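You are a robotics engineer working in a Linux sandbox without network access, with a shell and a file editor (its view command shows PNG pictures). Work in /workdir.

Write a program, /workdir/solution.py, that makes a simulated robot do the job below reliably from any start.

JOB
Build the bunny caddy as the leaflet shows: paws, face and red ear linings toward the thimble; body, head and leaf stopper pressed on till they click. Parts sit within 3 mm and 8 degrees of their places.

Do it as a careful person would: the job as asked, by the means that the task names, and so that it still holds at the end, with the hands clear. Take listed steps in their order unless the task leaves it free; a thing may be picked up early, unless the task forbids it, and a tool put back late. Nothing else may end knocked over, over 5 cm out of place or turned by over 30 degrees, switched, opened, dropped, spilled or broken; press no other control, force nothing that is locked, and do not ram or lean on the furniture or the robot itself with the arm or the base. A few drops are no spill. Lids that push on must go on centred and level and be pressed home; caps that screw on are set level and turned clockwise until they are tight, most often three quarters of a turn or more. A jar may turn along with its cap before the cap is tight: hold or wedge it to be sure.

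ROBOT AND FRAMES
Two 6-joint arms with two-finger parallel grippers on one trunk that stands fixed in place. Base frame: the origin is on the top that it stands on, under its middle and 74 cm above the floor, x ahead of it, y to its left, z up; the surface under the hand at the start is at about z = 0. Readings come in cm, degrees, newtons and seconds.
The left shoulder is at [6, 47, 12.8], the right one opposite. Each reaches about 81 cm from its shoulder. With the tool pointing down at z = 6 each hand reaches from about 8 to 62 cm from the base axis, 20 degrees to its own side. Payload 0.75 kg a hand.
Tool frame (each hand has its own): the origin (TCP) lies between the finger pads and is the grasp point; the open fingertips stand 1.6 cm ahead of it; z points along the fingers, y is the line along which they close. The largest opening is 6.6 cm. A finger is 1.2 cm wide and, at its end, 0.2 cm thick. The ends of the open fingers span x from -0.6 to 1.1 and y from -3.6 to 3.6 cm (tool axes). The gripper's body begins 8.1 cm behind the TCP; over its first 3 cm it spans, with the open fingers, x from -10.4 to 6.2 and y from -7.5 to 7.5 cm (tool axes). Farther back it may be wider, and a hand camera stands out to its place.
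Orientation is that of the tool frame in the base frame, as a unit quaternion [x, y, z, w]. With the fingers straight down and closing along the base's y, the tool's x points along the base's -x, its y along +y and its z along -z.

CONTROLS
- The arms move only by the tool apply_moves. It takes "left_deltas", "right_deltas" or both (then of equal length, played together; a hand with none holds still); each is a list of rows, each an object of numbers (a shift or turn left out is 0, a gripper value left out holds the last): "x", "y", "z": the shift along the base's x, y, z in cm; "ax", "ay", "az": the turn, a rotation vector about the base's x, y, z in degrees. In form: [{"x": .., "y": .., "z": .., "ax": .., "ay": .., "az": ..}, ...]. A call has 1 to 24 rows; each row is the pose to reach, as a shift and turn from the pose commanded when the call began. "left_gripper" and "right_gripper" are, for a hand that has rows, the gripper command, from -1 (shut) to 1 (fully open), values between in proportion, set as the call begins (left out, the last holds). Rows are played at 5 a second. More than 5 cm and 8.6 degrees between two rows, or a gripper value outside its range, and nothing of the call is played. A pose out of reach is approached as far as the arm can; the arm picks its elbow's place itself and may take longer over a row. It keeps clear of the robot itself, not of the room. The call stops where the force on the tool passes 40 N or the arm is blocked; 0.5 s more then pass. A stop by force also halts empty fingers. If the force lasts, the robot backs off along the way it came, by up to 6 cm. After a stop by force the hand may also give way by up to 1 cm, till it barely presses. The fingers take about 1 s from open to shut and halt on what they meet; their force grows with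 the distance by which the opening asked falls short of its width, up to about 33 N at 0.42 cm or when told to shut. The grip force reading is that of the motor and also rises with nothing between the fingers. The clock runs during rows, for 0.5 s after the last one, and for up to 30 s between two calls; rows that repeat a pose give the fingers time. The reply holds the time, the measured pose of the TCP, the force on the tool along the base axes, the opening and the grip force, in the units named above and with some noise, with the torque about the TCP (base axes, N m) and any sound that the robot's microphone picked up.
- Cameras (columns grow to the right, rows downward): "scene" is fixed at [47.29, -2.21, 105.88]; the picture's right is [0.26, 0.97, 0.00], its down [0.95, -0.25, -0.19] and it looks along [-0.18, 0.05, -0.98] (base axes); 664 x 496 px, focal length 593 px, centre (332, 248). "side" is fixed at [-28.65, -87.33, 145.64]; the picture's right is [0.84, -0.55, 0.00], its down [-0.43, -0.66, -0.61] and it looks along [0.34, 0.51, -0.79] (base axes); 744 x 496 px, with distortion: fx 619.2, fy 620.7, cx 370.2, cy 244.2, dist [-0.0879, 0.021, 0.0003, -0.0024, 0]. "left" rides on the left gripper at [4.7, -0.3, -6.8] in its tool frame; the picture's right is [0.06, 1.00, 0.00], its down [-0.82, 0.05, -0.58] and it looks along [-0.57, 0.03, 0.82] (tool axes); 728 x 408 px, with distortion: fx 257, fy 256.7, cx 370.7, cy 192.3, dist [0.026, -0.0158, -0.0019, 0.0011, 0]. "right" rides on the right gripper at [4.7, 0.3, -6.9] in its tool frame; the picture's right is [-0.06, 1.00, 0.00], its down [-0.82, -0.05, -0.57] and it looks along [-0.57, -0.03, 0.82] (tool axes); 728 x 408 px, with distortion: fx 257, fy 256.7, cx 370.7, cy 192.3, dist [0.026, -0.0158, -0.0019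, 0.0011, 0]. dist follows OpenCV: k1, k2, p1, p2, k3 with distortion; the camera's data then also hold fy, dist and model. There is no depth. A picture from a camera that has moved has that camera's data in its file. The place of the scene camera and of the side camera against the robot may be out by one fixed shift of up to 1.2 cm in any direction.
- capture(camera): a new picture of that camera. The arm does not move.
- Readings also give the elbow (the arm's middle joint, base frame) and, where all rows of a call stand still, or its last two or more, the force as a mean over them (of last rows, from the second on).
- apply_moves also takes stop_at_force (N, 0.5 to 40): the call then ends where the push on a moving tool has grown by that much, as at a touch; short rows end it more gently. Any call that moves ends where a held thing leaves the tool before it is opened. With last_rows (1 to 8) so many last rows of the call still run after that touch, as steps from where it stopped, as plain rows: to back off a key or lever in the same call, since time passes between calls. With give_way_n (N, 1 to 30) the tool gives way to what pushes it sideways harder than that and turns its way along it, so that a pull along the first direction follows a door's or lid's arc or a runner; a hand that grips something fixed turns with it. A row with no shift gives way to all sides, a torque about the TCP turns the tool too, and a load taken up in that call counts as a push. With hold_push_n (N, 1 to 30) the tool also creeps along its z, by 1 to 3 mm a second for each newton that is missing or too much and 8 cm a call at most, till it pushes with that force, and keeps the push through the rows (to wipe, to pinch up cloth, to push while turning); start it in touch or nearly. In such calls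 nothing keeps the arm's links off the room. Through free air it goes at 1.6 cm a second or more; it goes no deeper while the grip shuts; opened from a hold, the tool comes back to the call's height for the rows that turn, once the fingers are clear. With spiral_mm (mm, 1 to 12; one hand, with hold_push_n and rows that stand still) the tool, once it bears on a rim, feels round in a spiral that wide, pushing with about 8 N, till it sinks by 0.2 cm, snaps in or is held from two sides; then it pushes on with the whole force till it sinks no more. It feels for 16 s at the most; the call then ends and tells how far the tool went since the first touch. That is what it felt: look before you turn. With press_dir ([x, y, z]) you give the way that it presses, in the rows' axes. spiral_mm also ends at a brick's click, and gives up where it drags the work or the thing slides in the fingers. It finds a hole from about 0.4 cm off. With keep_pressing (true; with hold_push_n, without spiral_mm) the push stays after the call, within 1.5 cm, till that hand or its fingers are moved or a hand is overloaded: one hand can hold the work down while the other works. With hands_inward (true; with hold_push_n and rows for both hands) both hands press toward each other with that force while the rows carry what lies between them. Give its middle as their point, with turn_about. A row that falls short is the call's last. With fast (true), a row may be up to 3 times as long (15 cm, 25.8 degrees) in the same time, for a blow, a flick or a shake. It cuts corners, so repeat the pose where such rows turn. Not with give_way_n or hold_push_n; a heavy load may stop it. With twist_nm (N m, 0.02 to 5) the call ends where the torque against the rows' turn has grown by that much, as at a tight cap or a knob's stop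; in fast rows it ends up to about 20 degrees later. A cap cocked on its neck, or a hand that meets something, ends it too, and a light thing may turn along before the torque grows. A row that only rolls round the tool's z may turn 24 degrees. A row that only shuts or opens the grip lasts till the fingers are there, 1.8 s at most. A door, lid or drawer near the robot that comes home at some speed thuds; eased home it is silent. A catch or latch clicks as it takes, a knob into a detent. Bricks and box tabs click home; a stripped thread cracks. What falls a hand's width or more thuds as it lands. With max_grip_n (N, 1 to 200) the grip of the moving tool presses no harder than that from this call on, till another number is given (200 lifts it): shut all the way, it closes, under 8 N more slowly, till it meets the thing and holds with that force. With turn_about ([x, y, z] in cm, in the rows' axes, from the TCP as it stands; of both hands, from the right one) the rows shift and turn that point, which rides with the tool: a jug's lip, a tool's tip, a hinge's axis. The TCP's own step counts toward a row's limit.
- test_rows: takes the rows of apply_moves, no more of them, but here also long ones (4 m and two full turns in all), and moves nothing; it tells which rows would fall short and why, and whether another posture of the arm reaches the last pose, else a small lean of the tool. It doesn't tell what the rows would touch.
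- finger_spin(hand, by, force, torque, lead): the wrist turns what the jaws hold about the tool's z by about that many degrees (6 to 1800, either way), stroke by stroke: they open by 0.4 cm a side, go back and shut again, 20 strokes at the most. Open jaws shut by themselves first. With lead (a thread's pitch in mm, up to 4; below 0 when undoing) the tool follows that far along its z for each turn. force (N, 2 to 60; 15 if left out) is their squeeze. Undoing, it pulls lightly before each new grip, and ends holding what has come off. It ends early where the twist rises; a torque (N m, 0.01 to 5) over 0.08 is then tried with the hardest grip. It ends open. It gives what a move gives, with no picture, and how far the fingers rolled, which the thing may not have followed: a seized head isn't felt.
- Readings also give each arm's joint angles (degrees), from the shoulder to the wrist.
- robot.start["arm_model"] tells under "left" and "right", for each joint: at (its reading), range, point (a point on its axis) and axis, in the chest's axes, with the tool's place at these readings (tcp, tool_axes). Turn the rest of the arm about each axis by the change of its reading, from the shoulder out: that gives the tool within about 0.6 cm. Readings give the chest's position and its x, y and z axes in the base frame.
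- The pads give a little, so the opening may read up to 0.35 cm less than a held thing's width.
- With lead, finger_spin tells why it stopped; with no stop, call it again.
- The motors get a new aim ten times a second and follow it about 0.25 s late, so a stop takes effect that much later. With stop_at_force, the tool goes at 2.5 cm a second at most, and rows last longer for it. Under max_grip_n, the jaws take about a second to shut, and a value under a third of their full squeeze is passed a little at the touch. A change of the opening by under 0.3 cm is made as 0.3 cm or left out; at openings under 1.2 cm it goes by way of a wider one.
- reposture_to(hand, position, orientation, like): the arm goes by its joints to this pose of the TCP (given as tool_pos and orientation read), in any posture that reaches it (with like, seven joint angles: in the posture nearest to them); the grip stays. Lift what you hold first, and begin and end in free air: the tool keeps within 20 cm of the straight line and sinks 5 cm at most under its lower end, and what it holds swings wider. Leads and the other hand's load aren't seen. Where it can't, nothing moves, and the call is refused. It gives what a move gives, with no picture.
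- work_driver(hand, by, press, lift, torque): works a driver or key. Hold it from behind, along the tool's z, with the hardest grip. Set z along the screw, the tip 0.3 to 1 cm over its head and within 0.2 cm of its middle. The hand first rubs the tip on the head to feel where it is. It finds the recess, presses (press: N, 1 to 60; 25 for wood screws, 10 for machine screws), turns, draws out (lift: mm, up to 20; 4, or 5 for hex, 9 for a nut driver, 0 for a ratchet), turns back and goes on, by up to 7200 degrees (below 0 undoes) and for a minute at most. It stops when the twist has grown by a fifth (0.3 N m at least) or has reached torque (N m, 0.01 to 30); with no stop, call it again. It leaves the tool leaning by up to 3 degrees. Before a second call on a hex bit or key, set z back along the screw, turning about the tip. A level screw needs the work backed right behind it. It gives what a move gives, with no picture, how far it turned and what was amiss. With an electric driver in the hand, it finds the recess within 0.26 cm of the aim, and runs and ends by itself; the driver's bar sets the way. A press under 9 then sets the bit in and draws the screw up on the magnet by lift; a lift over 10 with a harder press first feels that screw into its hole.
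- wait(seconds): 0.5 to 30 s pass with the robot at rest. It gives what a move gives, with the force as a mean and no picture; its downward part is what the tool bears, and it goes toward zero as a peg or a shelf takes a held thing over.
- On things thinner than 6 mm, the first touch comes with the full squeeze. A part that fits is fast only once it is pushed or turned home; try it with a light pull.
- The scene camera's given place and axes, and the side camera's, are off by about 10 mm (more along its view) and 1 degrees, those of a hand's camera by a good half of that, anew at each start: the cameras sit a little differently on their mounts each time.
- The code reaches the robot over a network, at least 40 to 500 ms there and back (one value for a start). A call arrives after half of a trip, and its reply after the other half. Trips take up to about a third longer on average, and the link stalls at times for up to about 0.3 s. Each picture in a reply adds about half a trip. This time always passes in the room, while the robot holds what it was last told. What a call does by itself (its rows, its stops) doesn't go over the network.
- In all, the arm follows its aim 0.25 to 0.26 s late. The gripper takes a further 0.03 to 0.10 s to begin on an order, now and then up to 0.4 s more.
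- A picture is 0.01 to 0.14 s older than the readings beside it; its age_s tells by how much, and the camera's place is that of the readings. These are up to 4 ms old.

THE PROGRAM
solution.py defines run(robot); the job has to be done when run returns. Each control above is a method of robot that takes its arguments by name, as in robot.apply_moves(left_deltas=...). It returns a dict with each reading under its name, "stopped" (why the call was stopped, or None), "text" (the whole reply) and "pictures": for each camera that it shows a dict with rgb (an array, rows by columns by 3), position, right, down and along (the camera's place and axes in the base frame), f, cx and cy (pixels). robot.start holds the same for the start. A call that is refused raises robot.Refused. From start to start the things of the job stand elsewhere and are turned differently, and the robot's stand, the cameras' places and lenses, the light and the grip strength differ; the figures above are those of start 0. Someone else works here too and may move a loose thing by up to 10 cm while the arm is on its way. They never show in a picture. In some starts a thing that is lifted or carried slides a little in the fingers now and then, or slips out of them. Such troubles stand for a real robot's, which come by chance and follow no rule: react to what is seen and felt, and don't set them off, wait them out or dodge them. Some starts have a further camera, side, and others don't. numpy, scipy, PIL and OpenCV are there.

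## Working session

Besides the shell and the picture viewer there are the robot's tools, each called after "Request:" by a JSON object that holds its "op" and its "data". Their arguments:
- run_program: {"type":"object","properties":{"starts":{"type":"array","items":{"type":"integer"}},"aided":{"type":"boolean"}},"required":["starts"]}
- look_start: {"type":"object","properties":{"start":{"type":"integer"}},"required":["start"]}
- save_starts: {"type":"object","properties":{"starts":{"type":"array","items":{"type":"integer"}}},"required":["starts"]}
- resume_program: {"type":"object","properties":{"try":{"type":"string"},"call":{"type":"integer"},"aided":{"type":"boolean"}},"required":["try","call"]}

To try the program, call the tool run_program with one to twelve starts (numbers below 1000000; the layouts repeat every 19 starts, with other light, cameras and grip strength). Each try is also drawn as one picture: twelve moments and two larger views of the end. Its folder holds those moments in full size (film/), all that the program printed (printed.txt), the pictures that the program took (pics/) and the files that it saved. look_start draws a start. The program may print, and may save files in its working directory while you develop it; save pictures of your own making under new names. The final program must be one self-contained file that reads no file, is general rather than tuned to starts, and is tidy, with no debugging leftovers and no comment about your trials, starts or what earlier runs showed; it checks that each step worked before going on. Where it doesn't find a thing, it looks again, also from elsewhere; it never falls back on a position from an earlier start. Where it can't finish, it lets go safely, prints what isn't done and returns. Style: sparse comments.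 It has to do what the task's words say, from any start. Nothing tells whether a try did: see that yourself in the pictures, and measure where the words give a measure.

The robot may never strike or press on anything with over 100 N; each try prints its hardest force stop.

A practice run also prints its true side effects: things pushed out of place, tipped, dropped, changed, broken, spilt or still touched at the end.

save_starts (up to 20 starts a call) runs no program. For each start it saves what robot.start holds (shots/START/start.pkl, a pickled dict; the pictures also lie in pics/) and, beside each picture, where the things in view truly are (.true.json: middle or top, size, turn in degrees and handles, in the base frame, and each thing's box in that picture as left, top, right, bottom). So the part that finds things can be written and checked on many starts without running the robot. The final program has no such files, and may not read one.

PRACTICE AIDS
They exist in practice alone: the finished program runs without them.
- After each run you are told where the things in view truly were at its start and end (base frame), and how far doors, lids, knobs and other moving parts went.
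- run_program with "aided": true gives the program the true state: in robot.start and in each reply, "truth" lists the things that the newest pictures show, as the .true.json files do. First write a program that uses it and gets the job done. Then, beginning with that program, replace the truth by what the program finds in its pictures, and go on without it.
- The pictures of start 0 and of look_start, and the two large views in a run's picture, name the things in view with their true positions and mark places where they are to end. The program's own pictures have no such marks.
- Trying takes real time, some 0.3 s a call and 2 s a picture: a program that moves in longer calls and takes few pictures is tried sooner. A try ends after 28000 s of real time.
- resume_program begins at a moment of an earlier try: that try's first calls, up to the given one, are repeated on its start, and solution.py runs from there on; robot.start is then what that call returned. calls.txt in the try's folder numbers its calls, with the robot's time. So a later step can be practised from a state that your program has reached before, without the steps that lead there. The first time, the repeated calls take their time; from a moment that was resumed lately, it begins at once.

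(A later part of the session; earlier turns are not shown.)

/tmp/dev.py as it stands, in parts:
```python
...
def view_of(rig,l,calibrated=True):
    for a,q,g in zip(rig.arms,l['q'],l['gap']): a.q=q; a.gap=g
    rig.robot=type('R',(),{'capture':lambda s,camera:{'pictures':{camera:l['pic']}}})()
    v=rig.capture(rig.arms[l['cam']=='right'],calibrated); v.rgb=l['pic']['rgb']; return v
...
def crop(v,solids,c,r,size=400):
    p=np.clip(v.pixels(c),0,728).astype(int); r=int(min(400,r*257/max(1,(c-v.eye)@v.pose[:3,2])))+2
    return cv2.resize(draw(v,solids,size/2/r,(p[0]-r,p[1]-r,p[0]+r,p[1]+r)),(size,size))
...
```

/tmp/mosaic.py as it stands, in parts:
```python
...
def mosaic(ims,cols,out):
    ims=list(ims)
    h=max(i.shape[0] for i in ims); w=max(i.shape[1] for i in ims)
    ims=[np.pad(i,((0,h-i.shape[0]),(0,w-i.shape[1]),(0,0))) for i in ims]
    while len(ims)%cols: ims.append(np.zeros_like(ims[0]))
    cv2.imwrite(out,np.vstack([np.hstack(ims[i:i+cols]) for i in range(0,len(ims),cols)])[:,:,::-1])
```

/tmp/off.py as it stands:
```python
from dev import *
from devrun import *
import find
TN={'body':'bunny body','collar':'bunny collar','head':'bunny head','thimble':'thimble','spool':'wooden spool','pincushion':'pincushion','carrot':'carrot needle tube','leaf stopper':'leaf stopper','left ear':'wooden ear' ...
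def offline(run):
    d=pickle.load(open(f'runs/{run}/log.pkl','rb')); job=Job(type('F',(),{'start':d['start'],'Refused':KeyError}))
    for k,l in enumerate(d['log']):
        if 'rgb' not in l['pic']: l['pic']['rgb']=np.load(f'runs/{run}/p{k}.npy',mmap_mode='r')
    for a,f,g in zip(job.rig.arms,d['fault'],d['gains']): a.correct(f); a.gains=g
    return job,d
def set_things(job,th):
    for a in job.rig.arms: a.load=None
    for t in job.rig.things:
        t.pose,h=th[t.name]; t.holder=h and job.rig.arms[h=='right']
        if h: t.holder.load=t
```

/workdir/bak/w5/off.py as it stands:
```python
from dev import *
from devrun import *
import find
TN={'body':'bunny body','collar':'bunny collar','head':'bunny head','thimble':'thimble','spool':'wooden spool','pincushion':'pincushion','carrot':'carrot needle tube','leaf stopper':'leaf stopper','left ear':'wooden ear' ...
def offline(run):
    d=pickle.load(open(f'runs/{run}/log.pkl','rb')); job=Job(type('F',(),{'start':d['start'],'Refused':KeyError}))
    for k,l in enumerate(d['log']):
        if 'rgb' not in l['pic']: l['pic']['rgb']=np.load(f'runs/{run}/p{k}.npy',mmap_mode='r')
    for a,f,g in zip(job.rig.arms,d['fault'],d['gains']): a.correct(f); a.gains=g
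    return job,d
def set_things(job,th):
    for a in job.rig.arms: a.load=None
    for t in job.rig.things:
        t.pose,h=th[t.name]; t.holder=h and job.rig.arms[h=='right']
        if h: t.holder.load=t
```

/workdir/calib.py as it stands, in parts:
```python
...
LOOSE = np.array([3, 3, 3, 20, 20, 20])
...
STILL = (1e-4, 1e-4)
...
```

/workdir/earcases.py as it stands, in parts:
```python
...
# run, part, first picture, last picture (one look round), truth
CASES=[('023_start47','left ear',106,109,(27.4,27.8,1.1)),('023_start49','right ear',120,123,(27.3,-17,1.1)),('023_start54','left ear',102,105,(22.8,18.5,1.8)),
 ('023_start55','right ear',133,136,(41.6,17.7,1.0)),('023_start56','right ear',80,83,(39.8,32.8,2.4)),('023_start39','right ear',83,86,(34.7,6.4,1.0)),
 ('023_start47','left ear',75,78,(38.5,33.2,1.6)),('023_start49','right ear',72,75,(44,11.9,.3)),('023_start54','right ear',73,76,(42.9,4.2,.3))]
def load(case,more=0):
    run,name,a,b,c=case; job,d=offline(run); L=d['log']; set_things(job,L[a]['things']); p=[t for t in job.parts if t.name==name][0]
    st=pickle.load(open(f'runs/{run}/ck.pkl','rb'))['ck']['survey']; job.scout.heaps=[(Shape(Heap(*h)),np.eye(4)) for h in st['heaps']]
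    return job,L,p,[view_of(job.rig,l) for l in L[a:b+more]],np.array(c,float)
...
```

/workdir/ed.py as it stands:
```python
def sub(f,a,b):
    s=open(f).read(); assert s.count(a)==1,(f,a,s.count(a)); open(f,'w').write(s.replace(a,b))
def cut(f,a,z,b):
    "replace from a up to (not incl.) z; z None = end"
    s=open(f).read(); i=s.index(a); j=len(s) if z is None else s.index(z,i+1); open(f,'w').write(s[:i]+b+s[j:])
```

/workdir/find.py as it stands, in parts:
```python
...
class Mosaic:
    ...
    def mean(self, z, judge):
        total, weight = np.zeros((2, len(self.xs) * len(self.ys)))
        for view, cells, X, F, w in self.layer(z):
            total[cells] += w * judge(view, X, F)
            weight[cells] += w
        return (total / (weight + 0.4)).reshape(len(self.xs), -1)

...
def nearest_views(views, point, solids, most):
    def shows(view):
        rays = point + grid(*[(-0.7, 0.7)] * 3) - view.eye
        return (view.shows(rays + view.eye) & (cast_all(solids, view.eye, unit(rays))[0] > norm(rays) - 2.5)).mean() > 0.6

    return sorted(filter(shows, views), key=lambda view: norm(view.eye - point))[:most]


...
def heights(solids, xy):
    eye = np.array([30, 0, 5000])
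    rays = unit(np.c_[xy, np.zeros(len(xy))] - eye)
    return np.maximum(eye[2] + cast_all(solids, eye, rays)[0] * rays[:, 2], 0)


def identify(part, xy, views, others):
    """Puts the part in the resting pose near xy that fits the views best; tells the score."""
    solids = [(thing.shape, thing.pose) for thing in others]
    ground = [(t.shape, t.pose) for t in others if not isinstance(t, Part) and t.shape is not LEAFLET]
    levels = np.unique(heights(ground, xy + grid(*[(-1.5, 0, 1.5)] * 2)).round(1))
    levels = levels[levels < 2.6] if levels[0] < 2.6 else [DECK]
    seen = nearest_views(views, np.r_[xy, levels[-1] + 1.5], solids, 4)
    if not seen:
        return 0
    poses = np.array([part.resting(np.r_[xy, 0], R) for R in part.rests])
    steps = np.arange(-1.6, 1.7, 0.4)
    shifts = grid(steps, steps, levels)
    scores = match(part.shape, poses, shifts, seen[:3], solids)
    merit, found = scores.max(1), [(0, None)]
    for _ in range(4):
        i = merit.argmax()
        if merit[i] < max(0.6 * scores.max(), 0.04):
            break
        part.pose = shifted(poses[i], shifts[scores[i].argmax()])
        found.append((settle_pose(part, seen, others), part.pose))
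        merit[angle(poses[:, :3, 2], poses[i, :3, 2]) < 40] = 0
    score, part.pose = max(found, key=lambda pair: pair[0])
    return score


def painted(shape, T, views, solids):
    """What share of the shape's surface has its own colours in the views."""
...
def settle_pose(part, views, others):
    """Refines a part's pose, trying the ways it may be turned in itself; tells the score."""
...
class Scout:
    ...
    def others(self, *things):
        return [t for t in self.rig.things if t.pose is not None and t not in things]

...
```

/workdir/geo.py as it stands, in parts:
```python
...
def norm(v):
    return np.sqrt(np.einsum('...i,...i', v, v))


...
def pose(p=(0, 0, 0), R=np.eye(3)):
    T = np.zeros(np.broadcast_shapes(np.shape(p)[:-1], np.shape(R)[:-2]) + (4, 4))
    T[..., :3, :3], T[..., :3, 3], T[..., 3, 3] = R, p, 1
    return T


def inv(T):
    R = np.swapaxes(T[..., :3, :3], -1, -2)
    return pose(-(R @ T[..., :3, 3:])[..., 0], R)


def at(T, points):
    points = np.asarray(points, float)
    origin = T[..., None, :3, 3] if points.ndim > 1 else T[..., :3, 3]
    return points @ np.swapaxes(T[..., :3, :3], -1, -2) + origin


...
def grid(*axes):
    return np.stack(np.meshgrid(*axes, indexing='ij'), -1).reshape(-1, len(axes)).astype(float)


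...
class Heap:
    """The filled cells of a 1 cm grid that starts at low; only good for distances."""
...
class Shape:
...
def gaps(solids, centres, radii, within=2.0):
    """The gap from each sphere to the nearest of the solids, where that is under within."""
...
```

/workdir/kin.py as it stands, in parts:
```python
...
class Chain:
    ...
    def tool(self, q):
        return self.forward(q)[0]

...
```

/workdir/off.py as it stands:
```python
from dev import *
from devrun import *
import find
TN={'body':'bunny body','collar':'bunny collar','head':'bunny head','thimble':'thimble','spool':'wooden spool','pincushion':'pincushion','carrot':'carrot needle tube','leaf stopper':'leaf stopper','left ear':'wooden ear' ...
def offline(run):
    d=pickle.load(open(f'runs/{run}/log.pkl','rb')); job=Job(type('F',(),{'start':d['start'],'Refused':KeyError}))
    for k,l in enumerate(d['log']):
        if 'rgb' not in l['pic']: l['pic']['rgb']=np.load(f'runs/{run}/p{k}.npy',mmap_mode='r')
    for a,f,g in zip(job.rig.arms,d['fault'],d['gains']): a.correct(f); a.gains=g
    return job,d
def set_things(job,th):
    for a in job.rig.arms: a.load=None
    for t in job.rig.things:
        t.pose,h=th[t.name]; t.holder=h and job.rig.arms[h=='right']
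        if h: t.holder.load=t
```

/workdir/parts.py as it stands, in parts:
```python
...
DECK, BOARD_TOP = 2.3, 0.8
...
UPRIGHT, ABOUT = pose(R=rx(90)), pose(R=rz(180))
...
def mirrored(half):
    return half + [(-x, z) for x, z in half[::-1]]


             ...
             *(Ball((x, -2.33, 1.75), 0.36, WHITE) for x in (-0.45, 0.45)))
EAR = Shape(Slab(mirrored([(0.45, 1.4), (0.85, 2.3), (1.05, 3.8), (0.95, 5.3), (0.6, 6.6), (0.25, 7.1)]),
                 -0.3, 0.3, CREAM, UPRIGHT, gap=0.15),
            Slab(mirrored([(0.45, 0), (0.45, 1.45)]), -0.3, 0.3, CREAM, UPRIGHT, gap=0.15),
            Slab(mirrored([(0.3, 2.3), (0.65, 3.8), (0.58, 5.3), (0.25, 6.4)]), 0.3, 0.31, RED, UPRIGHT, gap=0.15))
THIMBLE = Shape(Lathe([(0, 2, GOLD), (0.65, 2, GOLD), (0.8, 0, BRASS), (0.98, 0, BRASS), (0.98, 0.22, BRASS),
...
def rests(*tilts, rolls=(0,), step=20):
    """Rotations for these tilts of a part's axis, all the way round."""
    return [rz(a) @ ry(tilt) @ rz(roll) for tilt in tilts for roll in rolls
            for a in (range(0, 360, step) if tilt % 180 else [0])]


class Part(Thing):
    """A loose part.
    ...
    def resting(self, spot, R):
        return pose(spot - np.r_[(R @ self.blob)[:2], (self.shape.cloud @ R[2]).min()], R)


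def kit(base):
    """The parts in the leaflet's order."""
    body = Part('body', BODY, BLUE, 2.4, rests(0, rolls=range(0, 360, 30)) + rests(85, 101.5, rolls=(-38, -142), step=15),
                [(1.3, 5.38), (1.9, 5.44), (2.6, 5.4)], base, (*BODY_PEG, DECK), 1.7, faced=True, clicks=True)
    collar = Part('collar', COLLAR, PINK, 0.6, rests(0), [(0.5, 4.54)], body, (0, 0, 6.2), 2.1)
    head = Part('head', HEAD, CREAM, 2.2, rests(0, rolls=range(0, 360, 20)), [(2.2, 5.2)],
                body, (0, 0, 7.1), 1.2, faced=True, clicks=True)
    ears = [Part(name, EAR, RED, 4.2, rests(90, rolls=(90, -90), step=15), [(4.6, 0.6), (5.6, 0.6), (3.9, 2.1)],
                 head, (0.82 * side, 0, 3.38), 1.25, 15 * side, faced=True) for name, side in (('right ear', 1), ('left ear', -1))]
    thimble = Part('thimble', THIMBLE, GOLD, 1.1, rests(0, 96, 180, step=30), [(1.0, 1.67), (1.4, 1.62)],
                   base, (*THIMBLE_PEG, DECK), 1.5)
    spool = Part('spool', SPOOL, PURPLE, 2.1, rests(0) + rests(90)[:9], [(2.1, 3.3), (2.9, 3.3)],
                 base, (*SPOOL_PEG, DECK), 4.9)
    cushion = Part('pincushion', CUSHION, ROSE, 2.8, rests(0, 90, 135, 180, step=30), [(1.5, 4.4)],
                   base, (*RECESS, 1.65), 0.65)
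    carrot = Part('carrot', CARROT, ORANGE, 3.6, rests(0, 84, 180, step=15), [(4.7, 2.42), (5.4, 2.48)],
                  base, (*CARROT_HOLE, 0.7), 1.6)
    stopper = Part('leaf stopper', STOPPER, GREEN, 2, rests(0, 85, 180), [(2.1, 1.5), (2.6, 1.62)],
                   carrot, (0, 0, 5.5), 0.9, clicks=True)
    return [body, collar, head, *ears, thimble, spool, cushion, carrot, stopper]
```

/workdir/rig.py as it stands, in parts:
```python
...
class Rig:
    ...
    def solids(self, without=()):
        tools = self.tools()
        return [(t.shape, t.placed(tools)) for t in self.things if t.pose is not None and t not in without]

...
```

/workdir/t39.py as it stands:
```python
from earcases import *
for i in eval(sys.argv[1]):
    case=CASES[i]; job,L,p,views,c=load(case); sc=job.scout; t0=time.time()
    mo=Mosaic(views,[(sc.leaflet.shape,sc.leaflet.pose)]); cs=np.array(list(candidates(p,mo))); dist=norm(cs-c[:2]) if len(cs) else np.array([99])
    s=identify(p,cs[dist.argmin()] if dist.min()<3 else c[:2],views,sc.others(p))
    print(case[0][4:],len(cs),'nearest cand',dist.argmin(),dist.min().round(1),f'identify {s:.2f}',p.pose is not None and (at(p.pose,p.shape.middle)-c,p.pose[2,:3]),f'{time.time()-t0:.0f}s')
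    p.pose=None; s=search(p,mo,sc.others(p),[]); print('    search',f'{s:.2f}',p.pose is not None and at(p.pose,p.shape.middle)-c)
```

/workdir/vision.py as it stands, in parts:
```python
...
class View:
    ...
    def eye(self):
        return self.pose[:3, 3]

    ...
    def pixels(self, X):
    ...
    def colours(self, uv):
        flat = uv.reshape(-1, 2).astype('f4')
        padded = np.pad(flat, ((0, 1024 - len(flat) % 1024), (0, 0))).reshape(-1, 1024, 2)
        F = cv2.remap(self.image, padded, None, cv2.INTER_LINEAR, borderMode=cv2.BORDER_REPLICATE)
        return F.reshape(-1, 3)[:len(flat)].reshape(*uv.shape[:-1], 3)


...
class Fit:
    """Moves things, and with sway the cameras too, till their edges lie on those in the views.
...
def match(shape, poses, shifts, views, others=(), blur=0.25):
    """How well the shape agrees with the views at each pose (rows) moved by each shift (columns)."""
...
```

```bash
cd /workdir && export OMP_NUM_THREADS=1; python - <<'E'
from ed import *
sub('find.py','''    poses = np.array([part.resting(np.r_[xy, 0], R) for R in part.rests])''','''    poses = np.array([part.resting(np.r_[xy, levels[-1]], R) for R in part.rests])''')
sub('find.py','''    shifts = grid(steps, steps, levels)''','''    shifts = grid(steps, steps, levels - levels[-1])''')
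sub('find.py','''levels[0] < 2.6 else [DECK]''','''levels[0] < 2.6 else np.array([DECK])''')
sub('parts.py','''    ears = [Part(name, EAR, RED, 4.2, rests(90, rolls=(90, -90), step=15), [(4.6, 0.6), (5.6, 0.6), (3.9, 2.1)],
                 head,''','''    lying = rests(90, rolls=(90, -90), step=15) + rests(83, 103, rolls=(0, 180), step=15)
    ears = [Part(name, EAR, RED, 4.2, lying, [(4.6, 0.6), (5.6, 0.6), (3.9, 2.1)],
                 head,''')
sub('earcases.py','102,105,(22.8,18.5,1.8)','102,105,(35,17.9,1.9)')
E
python t39.py "[0,1,2,3,4,5,7,8]" > o1.txt &
cat > t40.py <<'E'
# all close looks at ears: score and truth
from off import *
import re
out=[]
for run in sys.argv[1:]:
    job,d=offline(run); L=d['log']; sc=job.scout
    st=pickle.load(open(f'runs/{run}/ck.pkl','rb'))['ck']['survey']; sc.heaps=[(Shape(Heap(*h)),np.eye(4)) for h in st['heaps']]
    for line in open(f'runs/{run}/dev.txt'):
        m=re.match(r' *\d+ p(\d+) +close look (\w+ ear) .* 2$',line.rstrip())
        if not m: continue
        k=int(m[1]); set_things(job,L[k-1]['things']); p=[t for t in job.parts if t.name==m[2]][0]; views=[view_of(job.rig,l) for l in L[k-2:k]]
        c0=at(p.pose,p.shape.middle); tr=[np.array(t['centre']) for l in L[k-2:k] for t in l['truth'] if 'ear' in t['name']]
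        s=settle_pose(p,views,sc.others(p)); c=at(p.pose,p.shape.middle); e=min([norm(t-c) for t in tr]+[99])
        so=job.rig.solids((p,)); pts=at(p.pose,p.shape.cloud); T=p.pose
        ground=[(t.shape,t.pose) for t in sc.others(p) if not isinstance(t,Part)]
        f=Fit({p:LOOSE/100},views,[t for t in sc.others(p) if isinstance(t,Part)],(3,2),STILL); p.pose=T
        dz=pts[:,2]-heights(ground,pts[:,:2])
        if s>0.25 or e<2.5: print(f'{"T" if e<2.5 else "F"} {run[9:]} p{k} e {e:4.1f} s {s:.2f} free {f.score[p]:.2f} paint {painted(EAR,T,views,so):.2f} dz {dz.min():5.2f} {np.median(dz):5.2f} heap {gaps(sc.heaps,pts,0).min():.1f}',c.round(1),flush=True)
E
python t40.py 023_start{39,47,49,54,55,56} 022_start47 | sort; wait; cat o1.txt
```

```text
F 39 p122 e 28.5 s 0.25 free 0.12 paint 0.38 dz -2.40 -0.88 heap 2.0 [ 17.2 -16.   -0.5]
F 39 p134 e 20.8 s 0.51 free 0.20 paint 0.70 dz -4.22 -2.14 heap 2.0 [48.4 -9.2 -0.2]
F 39 p191 e 19.7 s 0.53 free 0.21 paint 0.52 dz -3.25 -1.41 heap 2.0 [48.3 -7.8  0.1]
F 47 p113 e 15.3 s 0.27 free 0.16 paint 0.51 dz -1.52 -0.54 heap 2.0 [16.4 38.3 -0.1]
F 47 p125 e 23.7 s 0.40 free 0.17 paint 0.25 dz -2.44 -0.67 heap 2.0 [15.9 42.  -0.4]
F 47 p134 e 33.3 s 0.67 free 0.72 paint 0.69 dz -1.26  0.19 heap 2.0 [ 39.5 -24.6   0.5]
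F 47 p155 e 41.4 s 0.50 free 0.22 paint 0.47 dz -1.39 -0.47 heap 2.0 [ 25.2 -35.6   0.3]
F 47 p160 e 25.7 s 0.34 free 0.33 paint 0.90 dz  0.18  1.30 heap 2.0 [ 46.4 -10.2   1.2]
F 47 p167 e 33.5 s 0.32 free 0.20 paint 0.60 dz -1.63 -0.25 heap 2.0 [ 39.2 -25.5   0. ]
F 47 p30 e 55.0 s 0.46 free 0.25 paint 0.58 dz -3.57  0.34 heap 2.0 [ 40.  -25.9   0.1]
F 47 p82 e 36.8 s 0.25 free 0.30 paint 0.83 dz -0.81  0.12 heap 2.0 [ 40.2 -28.3   0.3]
F 49 p125 e 17.7 s 0.33 free 0.23 paint 0.58 dz -2.68 -0.09 heap 2.0 [ 39.  -30.3  -0.1]
F 49 p157 e 16.7 s 0.30 free 0.20 paint 0.88 dz  1.00  2.84 heap 2.0 [24.5 21.6  2.7]
F 54 p128 e 32.6 s 0.35 free 0.25 paint 0.80 dz -1.67 -0.21 heap 2.0 [ 18.1 -35.4  -0.1]
F 54 p130 e 32.3 s 0.40 free 0.21 paint 0.73 dz -0.81  0.14 heap 2.0 [ 18.3 -35.5   0.4]
F 54 p156 e 41.4 s 0.26 free 0.26 paint 0.88 dz -0.94 -0.29 heap 2.0 [ 17.6 -45.8  -0.3]
F 54 p158 e 34.6 s 0.51 free 0.20 paint 0.61 dz -2.92 -2.27 heap 2.0 [ 19.7 -37.7  -1.7]
F 54 p200 e 32.3 s 0.31 free 0.20 paint 0.67 dz -1.27  0.11 heap 2.0 [ 18.3 -35.4   0.2]
F 54 p202 e 33.7 s 0.31 free 0.19 paint 0.42 dz -1.29 -0.39 heap 2.0 [ 19.2 -37.5   0.2]
F 54 p211 e 26.9 s 0.53 free 0.54 paint 0.87 dz -1.39 -0.16 heap 2.0 [52.  -6.7 -0.3]
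F 54 p241 e 34.7 s 0.52 free 0.24 paint 0.50 dz -1.48 -0.42 heap 2.0 [ 19.4 -38.7   0. ]
F 54 p299 e  3.2 s 0.32 free 0.22 paint 0.64 dz -1.85 -0.50 heap 2.0 [21.4 20.6 -0.1]
F 55 p140 e 25.4 s 0.27 free 0.28 paint 0.90 dz  0.08  1.02 heap 2.0 [47.2 -7.   0.9]
F 55 p147 e  8.4 s 0.39 free 0.25 paint 0.51 dz -2.52 -0.11 heap 2.0 [49.8 19.4  0.5]
F 55 p171 e  4.0 s 0.31 free 0.31 paint 0.88 dz -3.11 -2.89 heap 2.0 [40.3 17.3 -2.7]
F 55 p182 e 21.2 s 0.28 free 0.22 paint 0.58 dz -1.71 -0.20 heap 2.0 [48.5 -2.3 -0.1]
F 55 p184 e 20.3 s 0.35 free 0.18 paint 0.40 dz -6.43 -0.97 heap 2.0 [49.6 -0.9 -0.5]
F 55 p196 e 20.5 s 0.58 free 0.21 paint 0.47 dz -3.23 -1.57 heap 2.0 [49.5 -1.2  0.1]
F 55 p227 e  8.4 s 0.29 free 0.22 paint 0.43 dz -2.27 -0.36 heap 2.0 [49.8 19.4  0.7]
F 55 p229 e 21.5 s 0.35 free 0.19 paint 0.42 dz -4.31 -0.39 heap 2.0 [49.4 -2.3  0.3]
F 55 p236 e  8.1 s 0.29 free 0.27 paint 0.47 dz -1.02 -0.40 heap 2.0 [49.6 19.   0.3]
T 39 p106 e  1.1 s 0.38 free 0.26 paint 0.70 dz -2.11  0.62 heap 2.0 [33.9  5.7  1.3]
T 39 p111 e  2.2 s 0.27 free 0.23 paint 0.47 dz -0.94  1.65 heap 2.0 [33.8  4.9  2.4]
T 39 p141 e  1.3 s 0.24 free 0.22 paint 0.43 dz -1.42  1.02 heap 2.0 [34.   6.9  2. ]
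T 39 p166 e  1.4 s 0.15 free 0.17 paint 0.33 dz -0.95  1.68 heap 2.0 [33.8  5.8  2. ]
T 39 p168 e  2.2 s 0.15 free 0.24 paint 0.32 dz -0.02  1.36 heap 2.0 [33.8  6.4  3. ]
T 39 p204 e  0.7 s 0.36 free 0.25 paint 0.39 dz -2.25 -0.07 heap 2.0 [34.2  6.9  0.9]
T 39 p206 e  0.9 s 0.46 free 0.25 paint 0.59 dz -1.90  0.48 heap 2.0 [34.   5.9  1.3]
T 39 p30 e  0.6 s 0.40 free 0.43 paint 0.69 dz -1.38  3.24 heap 2.0 [36.8 38.   4.4]
T 39 p88 e  1.9 s 0.23 free 0.23 paint 0.43 dz -1.05  1.60 heap 2.0 [34.   7.9  2. ]
T 39 p90 e  0.9 s 0.47 free 0.28 paint 0.66 dz -2.93 -0.39 heap 2.0 [34.   6.4  0.5]
T 47 p101 e  0.6 s 0.56 free 0.63 paint 0.62 dz -0.01  0.92 heap 2.0 [38.  33.4  1.6]
T 47 p104 e  0.5 s 0.37 free 0.37 paint 0.79 dz  9.57 15.06 heap 2.0 [29.3  2.4 16.4]
T 47 p67 e  0.4 s 0.52 free 0.58 paint 0.72 dz -1.35  3.27 heap 2.0 [34.4 28.8  4.4]
T 47 p77 e  0.9 s 0.23 free 0.23 paint 0.82 dz  8.96 14.68 heap 2.0 [29.2  2.8 16.1]
T 47 p99 e  1.7 s 0.34 free 0.51 paint 0.39 dz -0.51  0.89 heap 2.0 [36.8 33.7  1.8]
T 49 p110 e  0.3 s 0.68 free 0.68 paint 0.90 dz -0.17  0.14 heap 2.0 [43.  11.7  0.3]
T 49 p32 e  0.3 s 0.44 free 0.44 paint 0.67 dz -1.37  3.26 heap 2.0 [38.7 30.9  4.4]
T 49 p77 e  0.9 s 0.49 free 0.49 paint 0.90 dz -0.82  0.62 heap 2.0 [44.  11.4  1.1]
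T 49 p86 e  0.3 s 0.77 free 0.77 paint 0.90 dz -0.18  0.26 heap 2.0 [43.3 11.6  0.3]
T 49 p98 e  0.3 s 0.76 free 0.76 paint 0.90 dz -0.38  0.22 heap 2.0 [42.9 11.8  0.3]
T 54 p170 e  1.0 s 0.38 free 0.46 paint 0.75 dz -0.02  0.93 heap 2.0 [34.  17.7  1.6]
T 54 p78 e  0.5 s 0.75 free 0.75 paint 0.86 dz -0.36  0.36 heap 2.0 [43.2  4.   0.6]
T 54 p89 e  0.3 s 0.70 free 0.70 paint 0.86 dz -0.17  0.16 heap 2.0 [41.6  3.5  0.3]
T 55 p251 e  1.9 s 0.23 free 0.23 paint 0.89 dz -1.15 -0.17 heap 2.0 [40.3 17.6 -0.3]
start47 12 nearest cand 0 1.3 identify 0.29 (array([-0.44,  0.12,  0.21]), array([ 0.24, -0.97,  0.03])) 1s
    search 0.39 [-13.55  11.88   0.57]
start49 12 nearest cand 0 1.2 identify 0.32 (array([-0.14, -0.15,  0.08]), array([ 0.09, -1.  , -0.01])) 1s
    search 0.68 [ 12.64 -15.39   3.01]
start54 12 nearest cand 7 2.0 identify 0.70 (array([ 0.35, -0.03,  0.26]), array([ 0.12,  0.97, -0.2 ])) 1s
    search 0.70 [ 0.35 -0.03  0.26]
start55 12 nearest cand 7 1.1 identify 0.62 (array([-0.77,  0.13, -0.05]), array([-0.99,  0.08,  0.15])) 1s
    search 0.62 [-0.77  0.13 -0.05]
start56 8 nearest cand 4 2.2 identify 0.59 (array([ 0.09, -0.35,  0.25]), array([-0.13,  0.9 , -0.41])) 1s
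    search 0.72 [ 11.45 -25.97  -1.32]
start39 12 nearest cand 6 1.9 identify 0.65 (array([0.01, 0.49, 0.3 ]), array([-1.  ,  0.06, -0.03])) 1s
    search 0.65 [0.01 0.49 0.3 ]
start49 12 nearest cand 7 2.1 identify 0.77 (array([ 0.37, -0.33, -0.41]), array([ 0.32,  0.93, -0.18])) 1s
    search 0.33 [-5.3  -3.13  1.74]
start54 12 nearest cand 6 2.0 identify 0.70 (array([ 0.22, -0.  ,  0.1 ]), array([ 0.02,  1.  , -0.03])) 1s
    search 0.71 [ 0.31 -0.14  0.23]
```

```bash
cd /workdir && export OMP_NUM_THREADS=1; cat > t41.py <<'E'
from earcases import *
ims=[]
for i in (0,1):
    job,L,p,views,c=load(CASES[i],4); sc=job.scout
    s=identify(p,c[:2],views,sc.others(p)); so=job.rig.solids((p,)); vs=nearest_views(views,c,so,3)
    f=Fit({p:LOOSE},vs,sc.others(p),(3,2),STILL)
    print(s,f.score[p],painted(EAR,p.pose,vs,so),painted(EAR,p.pose@ABOUT,vs,so),p.pose[2])
    for v in vs[:2]:
        ims.append(crop(v,[(p.shape,p.pose)],c,4.5,440))
        print([v.colours(v.pixels(at(p.pose,np.array([[0,-.3,z]]))))[0].round(2) for z in (0.7,2.6,3.5,4.5,5.5,6.8)])
mosaic(ims,4,'view/a.png')
E
python t41.py; grep -n "probes" geo.py
```

```text
0.38548559703877416 0.4149691162724889 0.6889645 0.36547413 [-0.07 -1.   -0.02  1.24]
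[array([ 5.29,  0.09, -0.14], dtype=float32), array([4.87, 0.7 , 0.05], dtype=float32), array([5.1 , 0.34, 0.01], dtype=float32), array([5.01, 0.47, 0.01], dtype=float32), array([4.85, 0.72, 0.05], dtype=float32), array([ 5.27,  0.15, -0.12], dtype=float32)]
[array([ 5.25,  0.09, -0.14], dtype=float32), array([4.81, 0.73, 0.06], dtype=float32), array([5.06, 0.36, 0.01], dtype=float32), array([4.95, 0.51, 0.02], dtype=float32), array([4.82, 0.72, 0.05], dtype=float32), array([ 5.26,  0.13, -0.13], dtype=float32)]
0.2891085131732246 0.28149563584263376 0.43897206 0.18894711 [ 0.24 -0.97  0.01  1.22]
[array([ 5.54, -0.01, -0.09], dtype=float32), array([5.15, 0.68, 0.03], dtype=float32), array([ 5.4 ,  0.25, -0.02], dtype=float32), array([ 5.31,  0.4 , -0.  ], dtype=float32), array([5.1 , 0.7 , 0.03], dtype=float32), array([ 5.46,  0.08, -0.13], dtype=float32)]
[array([ 5.46,  0.07, -0.14], dtype=float32), array([5.02, 0.67, 0.02], dtype=float32), array([ 5.24,  0.37, -0.  ], dtype=float32), array([5.15, 0.47, 0.  ], dtype=float32), array([4.96, 0.71, 0.03], dtype=float32), array([ 5.42,  0.11, -0.13], dtype=float32)]
346:    def probes(self):
```

View /workdir/view/a.png

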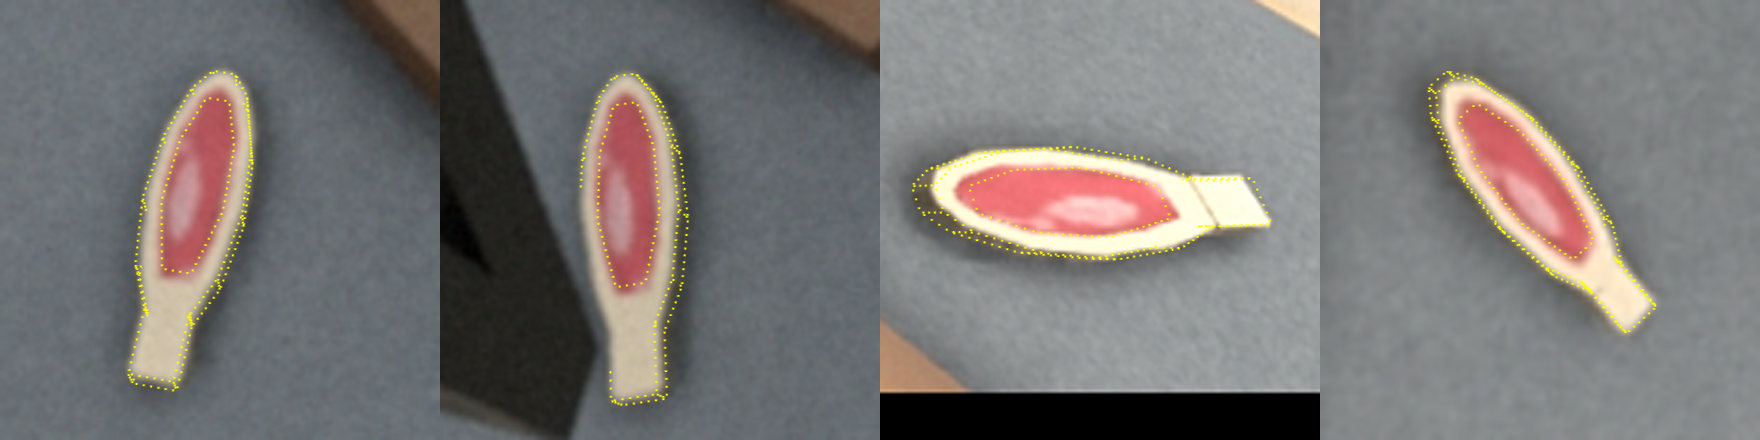

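```bash
cd /workdir && export OMP_NUM_THREADS=1; cat > t42.py <<'E'
from off import *
import glob,re
ims=[]; acc=[]
for run in ['022_start38','022_start48','022_start51','022_start52','022_start53','022_start42']:
    job,d=offline(run); L=d['log']; set_things(job,d['things'])
    for p in job.parts[3:5]:
        ks=[k for k,l in enumerate(L) if l['things'][p.name][0] is not None and l['things'][p.name][1] is None and l['things'][p.name][0][2,3]>10]
        sc=[]
        for k in ks:
            l=L[k]; arm=job.rig.arms[l['cam']=='right']; eye=at(arm.tool(l['q'][l['cam']=='right'])@arm.mount,np.zeros(3)); e=at(inv(l['things'][p.name][0]),eye)-[0,0,4]
            sc.append((-e[1]/norm(e)/max(norm(e),13),k))
        n=0
        for s,k in sorted(sc)[::-1][:4]:
            if s<0.04 or n>=1: break
            set_things(job,L[k]['things']); v=view_of(job.rig,L[k])
            if not v.shows(at(p.pose,p.shape.probes)).all(): continue
            f=Fit({p:np.array([.5,.1,.5,1,8,1])},[v],job.scout.others(p),(6,4,3,2),STILL); n+=1
            X=grid(np.arange(-1.5,1.5,.015),[-.3],np.arange(7.6,0.4,-.015)); uv=v.pixels(at(p.pose,X)).astype('f4').reshape(200,-1,2)
            im=cv2.remap(np.array(L[k]['pic']['rgb']),uv,None,cv2.INTER_CUBIC).transpose(1,0,2).copy(); acc.append(im.astype(float)); ims.append(im)
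m=np.mean(acc,0); np.save('earface.npy',m); ims=ims[:7]+[m.astype('u1')]
for im in ims:
    for pts in ([(0.45, 1.4), (0.85, 2.3), (1.05, 3.8), (0.95, 5.3), (0.6, 6.6), (0.25, 7.1)],[(0.3, 2.3), (0.65, 3.8), (0.58, 5.3), (0.25, 6.4)]):
        for x,z in mirrored(pts): cv2.circle(im,(int((x+1.5)/.015),int((7.6-z)/.015)),2,(0,0,255),-1)
from PIL import Image; Image.fromarray(np.hstack(ims)).save('view/a.png'); print(len(acc))
r=np.log((m[...,0]+8)/(m[...,1]+8))
for z in np.arange(1.8,7,0.3):
    row=r[int((7.6-z)/.015)]; i=np.flatnonzero(row>0.36); print(f'{z:.1f}',(i[[0,-1]]*.015-1.5).round(2) if len(i) else '',end='; ')
col=r[:,95:105].mean(1); i=np.flatnonzero(col>0.36); print(7.6-i[[0,-1]]*.015)
E
python t42.py
```

```text
1
1.8 ; 2.1 ; 2.4 [-0.38  0.42]; 2.7 [-0.45  0.51]; 3.0 [-0.52  0.58]; 3.3 [-0.57  0.61]; 3.6 [-0.6   0.63]; 3.9 [-0.64  0.64]; 4.2 [-0.68  0.64]; 4.5 [-0.68  0.64]; 4.8 [-0.68  0.64]; 5.1 [-0.64  0.64]; 5.4 [-0.63  0.64]; 5.7 [-0.57  0.58]; 6.0 [-0.45  0.48]; 6.3 [-0.38  0.39]; 6.6 [-0.18  0.19]; 6.9 ; [6.7  2.14]
```

View /workdir/view/a.png

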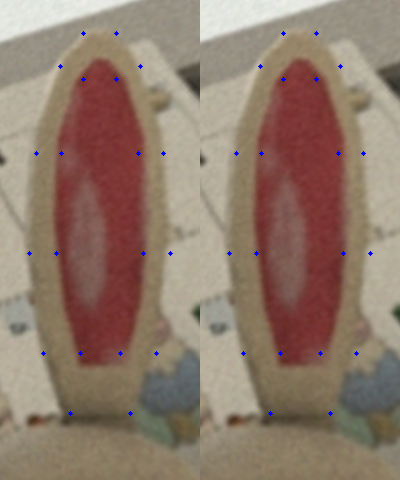

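```bash
cd /workdir && export OMP_NUM_THREADS=1; python - <<'E'
from ed import *
sub('t42.py',"if s<0.04 or n>=1: break","if s<0.028 or n>=1: break")
sub('t42.py',".probes)).all(): continue",".probes)).mean()>0.9: continue")
sub('t42.py',"'022_start42']","'022_start42','022_start50','020_start16','020_start20','020_start24','020_start26','020_start36','020_start41']")
sub('parts.py',"mirrored([(0.3, 2.3), (0.65, 3.8), (0.58, 5.3), (0.25, 6.4)])","mirrored([(0.35, 2.15), (0.57, 3.1), (0.68, 4.3), (0.63, 5.4), (0.39, 6.3), (0.12, 6.7)])")
sub('t42.py',"[(0.3, 2.3), (0.65, 3.8), (0.58, 5.3), (0.25, 6.4)]","[(0.35, 2.15), (0.57, 3.1), (0.68, 4.3), (0.63, 5.4), (0.39, 6.3), (0.12, 6.7)]")
E
python t42.py
```

```text
3
1.8 ; 2.1 [-0.21 -0.12]; 2.4 [-0.4  0.4]; 2.7 [-0.48  0.49]; 3.0 [-0.56  0.57]; 3.3 [-0.59  0.6 ]; 3.6 [-0.63  0.63]; 3.9 [-0.66  0.63]; 4.2 [-0.7   0.64]; 4.5 [-0.7   0.63]; 4.8 [-0.69  0.63]; 5.1 [-0.66  0.64]; 5.4 [-0.64  0.63]; 5.7 [-0.59  0.57]; 6.0 [-0.47  0.46]; 6.3 [-0.39  0.38]; 6.6 [-0.18  0.14]; 6.9 ; [6.68 2.12]
```

View /workdir/view/a.png

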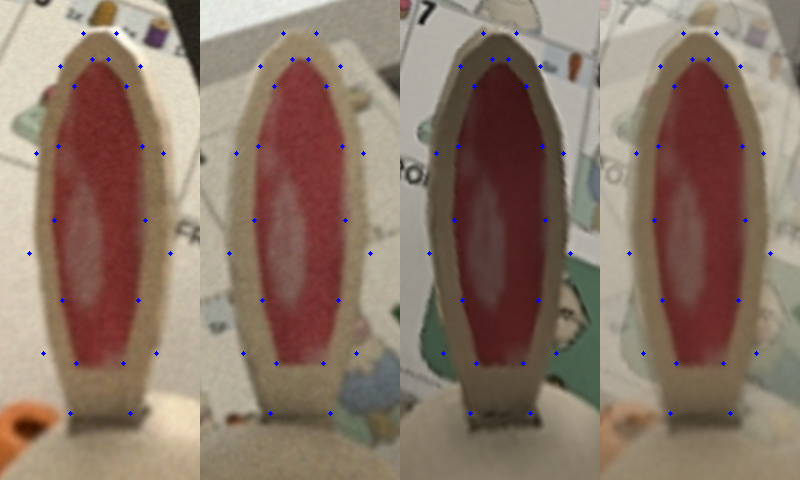

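```bash
cd /workdir && export OMP_NUM_THREADS=1; python - <<'E'
from ed import *
sub('parts.py',"mirrored([(0.45, 1.4), (0.85, 2.3), (1.05, 3.8), (0.95, 5.3), (0.6, 6.6), (0.25, 7.1)])","mirrored([(0.52, 1.4), (0.88, 3), (1.02, 4.3), (0.98, 5.4), (0.6, 6.6), (0.2, 7.1)])")
E
cat > t43.py <<'E'
from off import *
ims=[]
OUT=[(0.45,0),(0.45,1.4),(0.52, 1.4), (0.88, 3), (1.02, 4.3), (0.98, 5.4), (0.6, 6.6), (0.2, 7.1)]
for run,name,ks in (('023_start54','right ear',(76,77,78,79,80,81)),('023_start49','right ear',(84,85,86,87))):
    job,d=offline(run); L=d['log']; set_things(job,L[ks[-1]]['things']); p=[t for t in job.parts if t.name==name][0]
    vs=[view_of(job.rig,L[k]) for k in ks]
    f=Fit({p:LOOSE},vs,job.scout.others(p),(8,6,4,3,2,2),(0.08,0.25)); print(f.score[p],p.pose[2])
    for k,v in zip(ks,vs):
        X=grid(np.arange(-1.5,1.5,.015),[.3*np.sign(p.pose[2,1])],np.arange(7.6,-0.5,-.015)); uv=v.pixels(at(p.pose,X)).astype('f4').reshape(200,-1,2)
        im=cv2.remap(np.array(L[k]['pic']['rgb']),uv,None,cv2.INTER_CUBIC).transpose(1,0,2).astype(float); im=np.ascontiguousarray(np.clip((im-im.mean())*3+128,0,255).astype('u1'))
        for x,z in mirrored(OUT): cv2.circle(im,(int((x+1.5)/.015),int((7.6-z)/.015)),2,(255,0,0),-1)
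        ims.append(im)
from PIL import Image; Image.fromarray(np.hstack(ims[:9])).save('view/a.png')
E
python t43.py
```

```text
0.545778468397374 [ 0.06  1.   -0.01  0.49]
0.7417425544792012 [-0.01  1.   -0.06  0.57]
```

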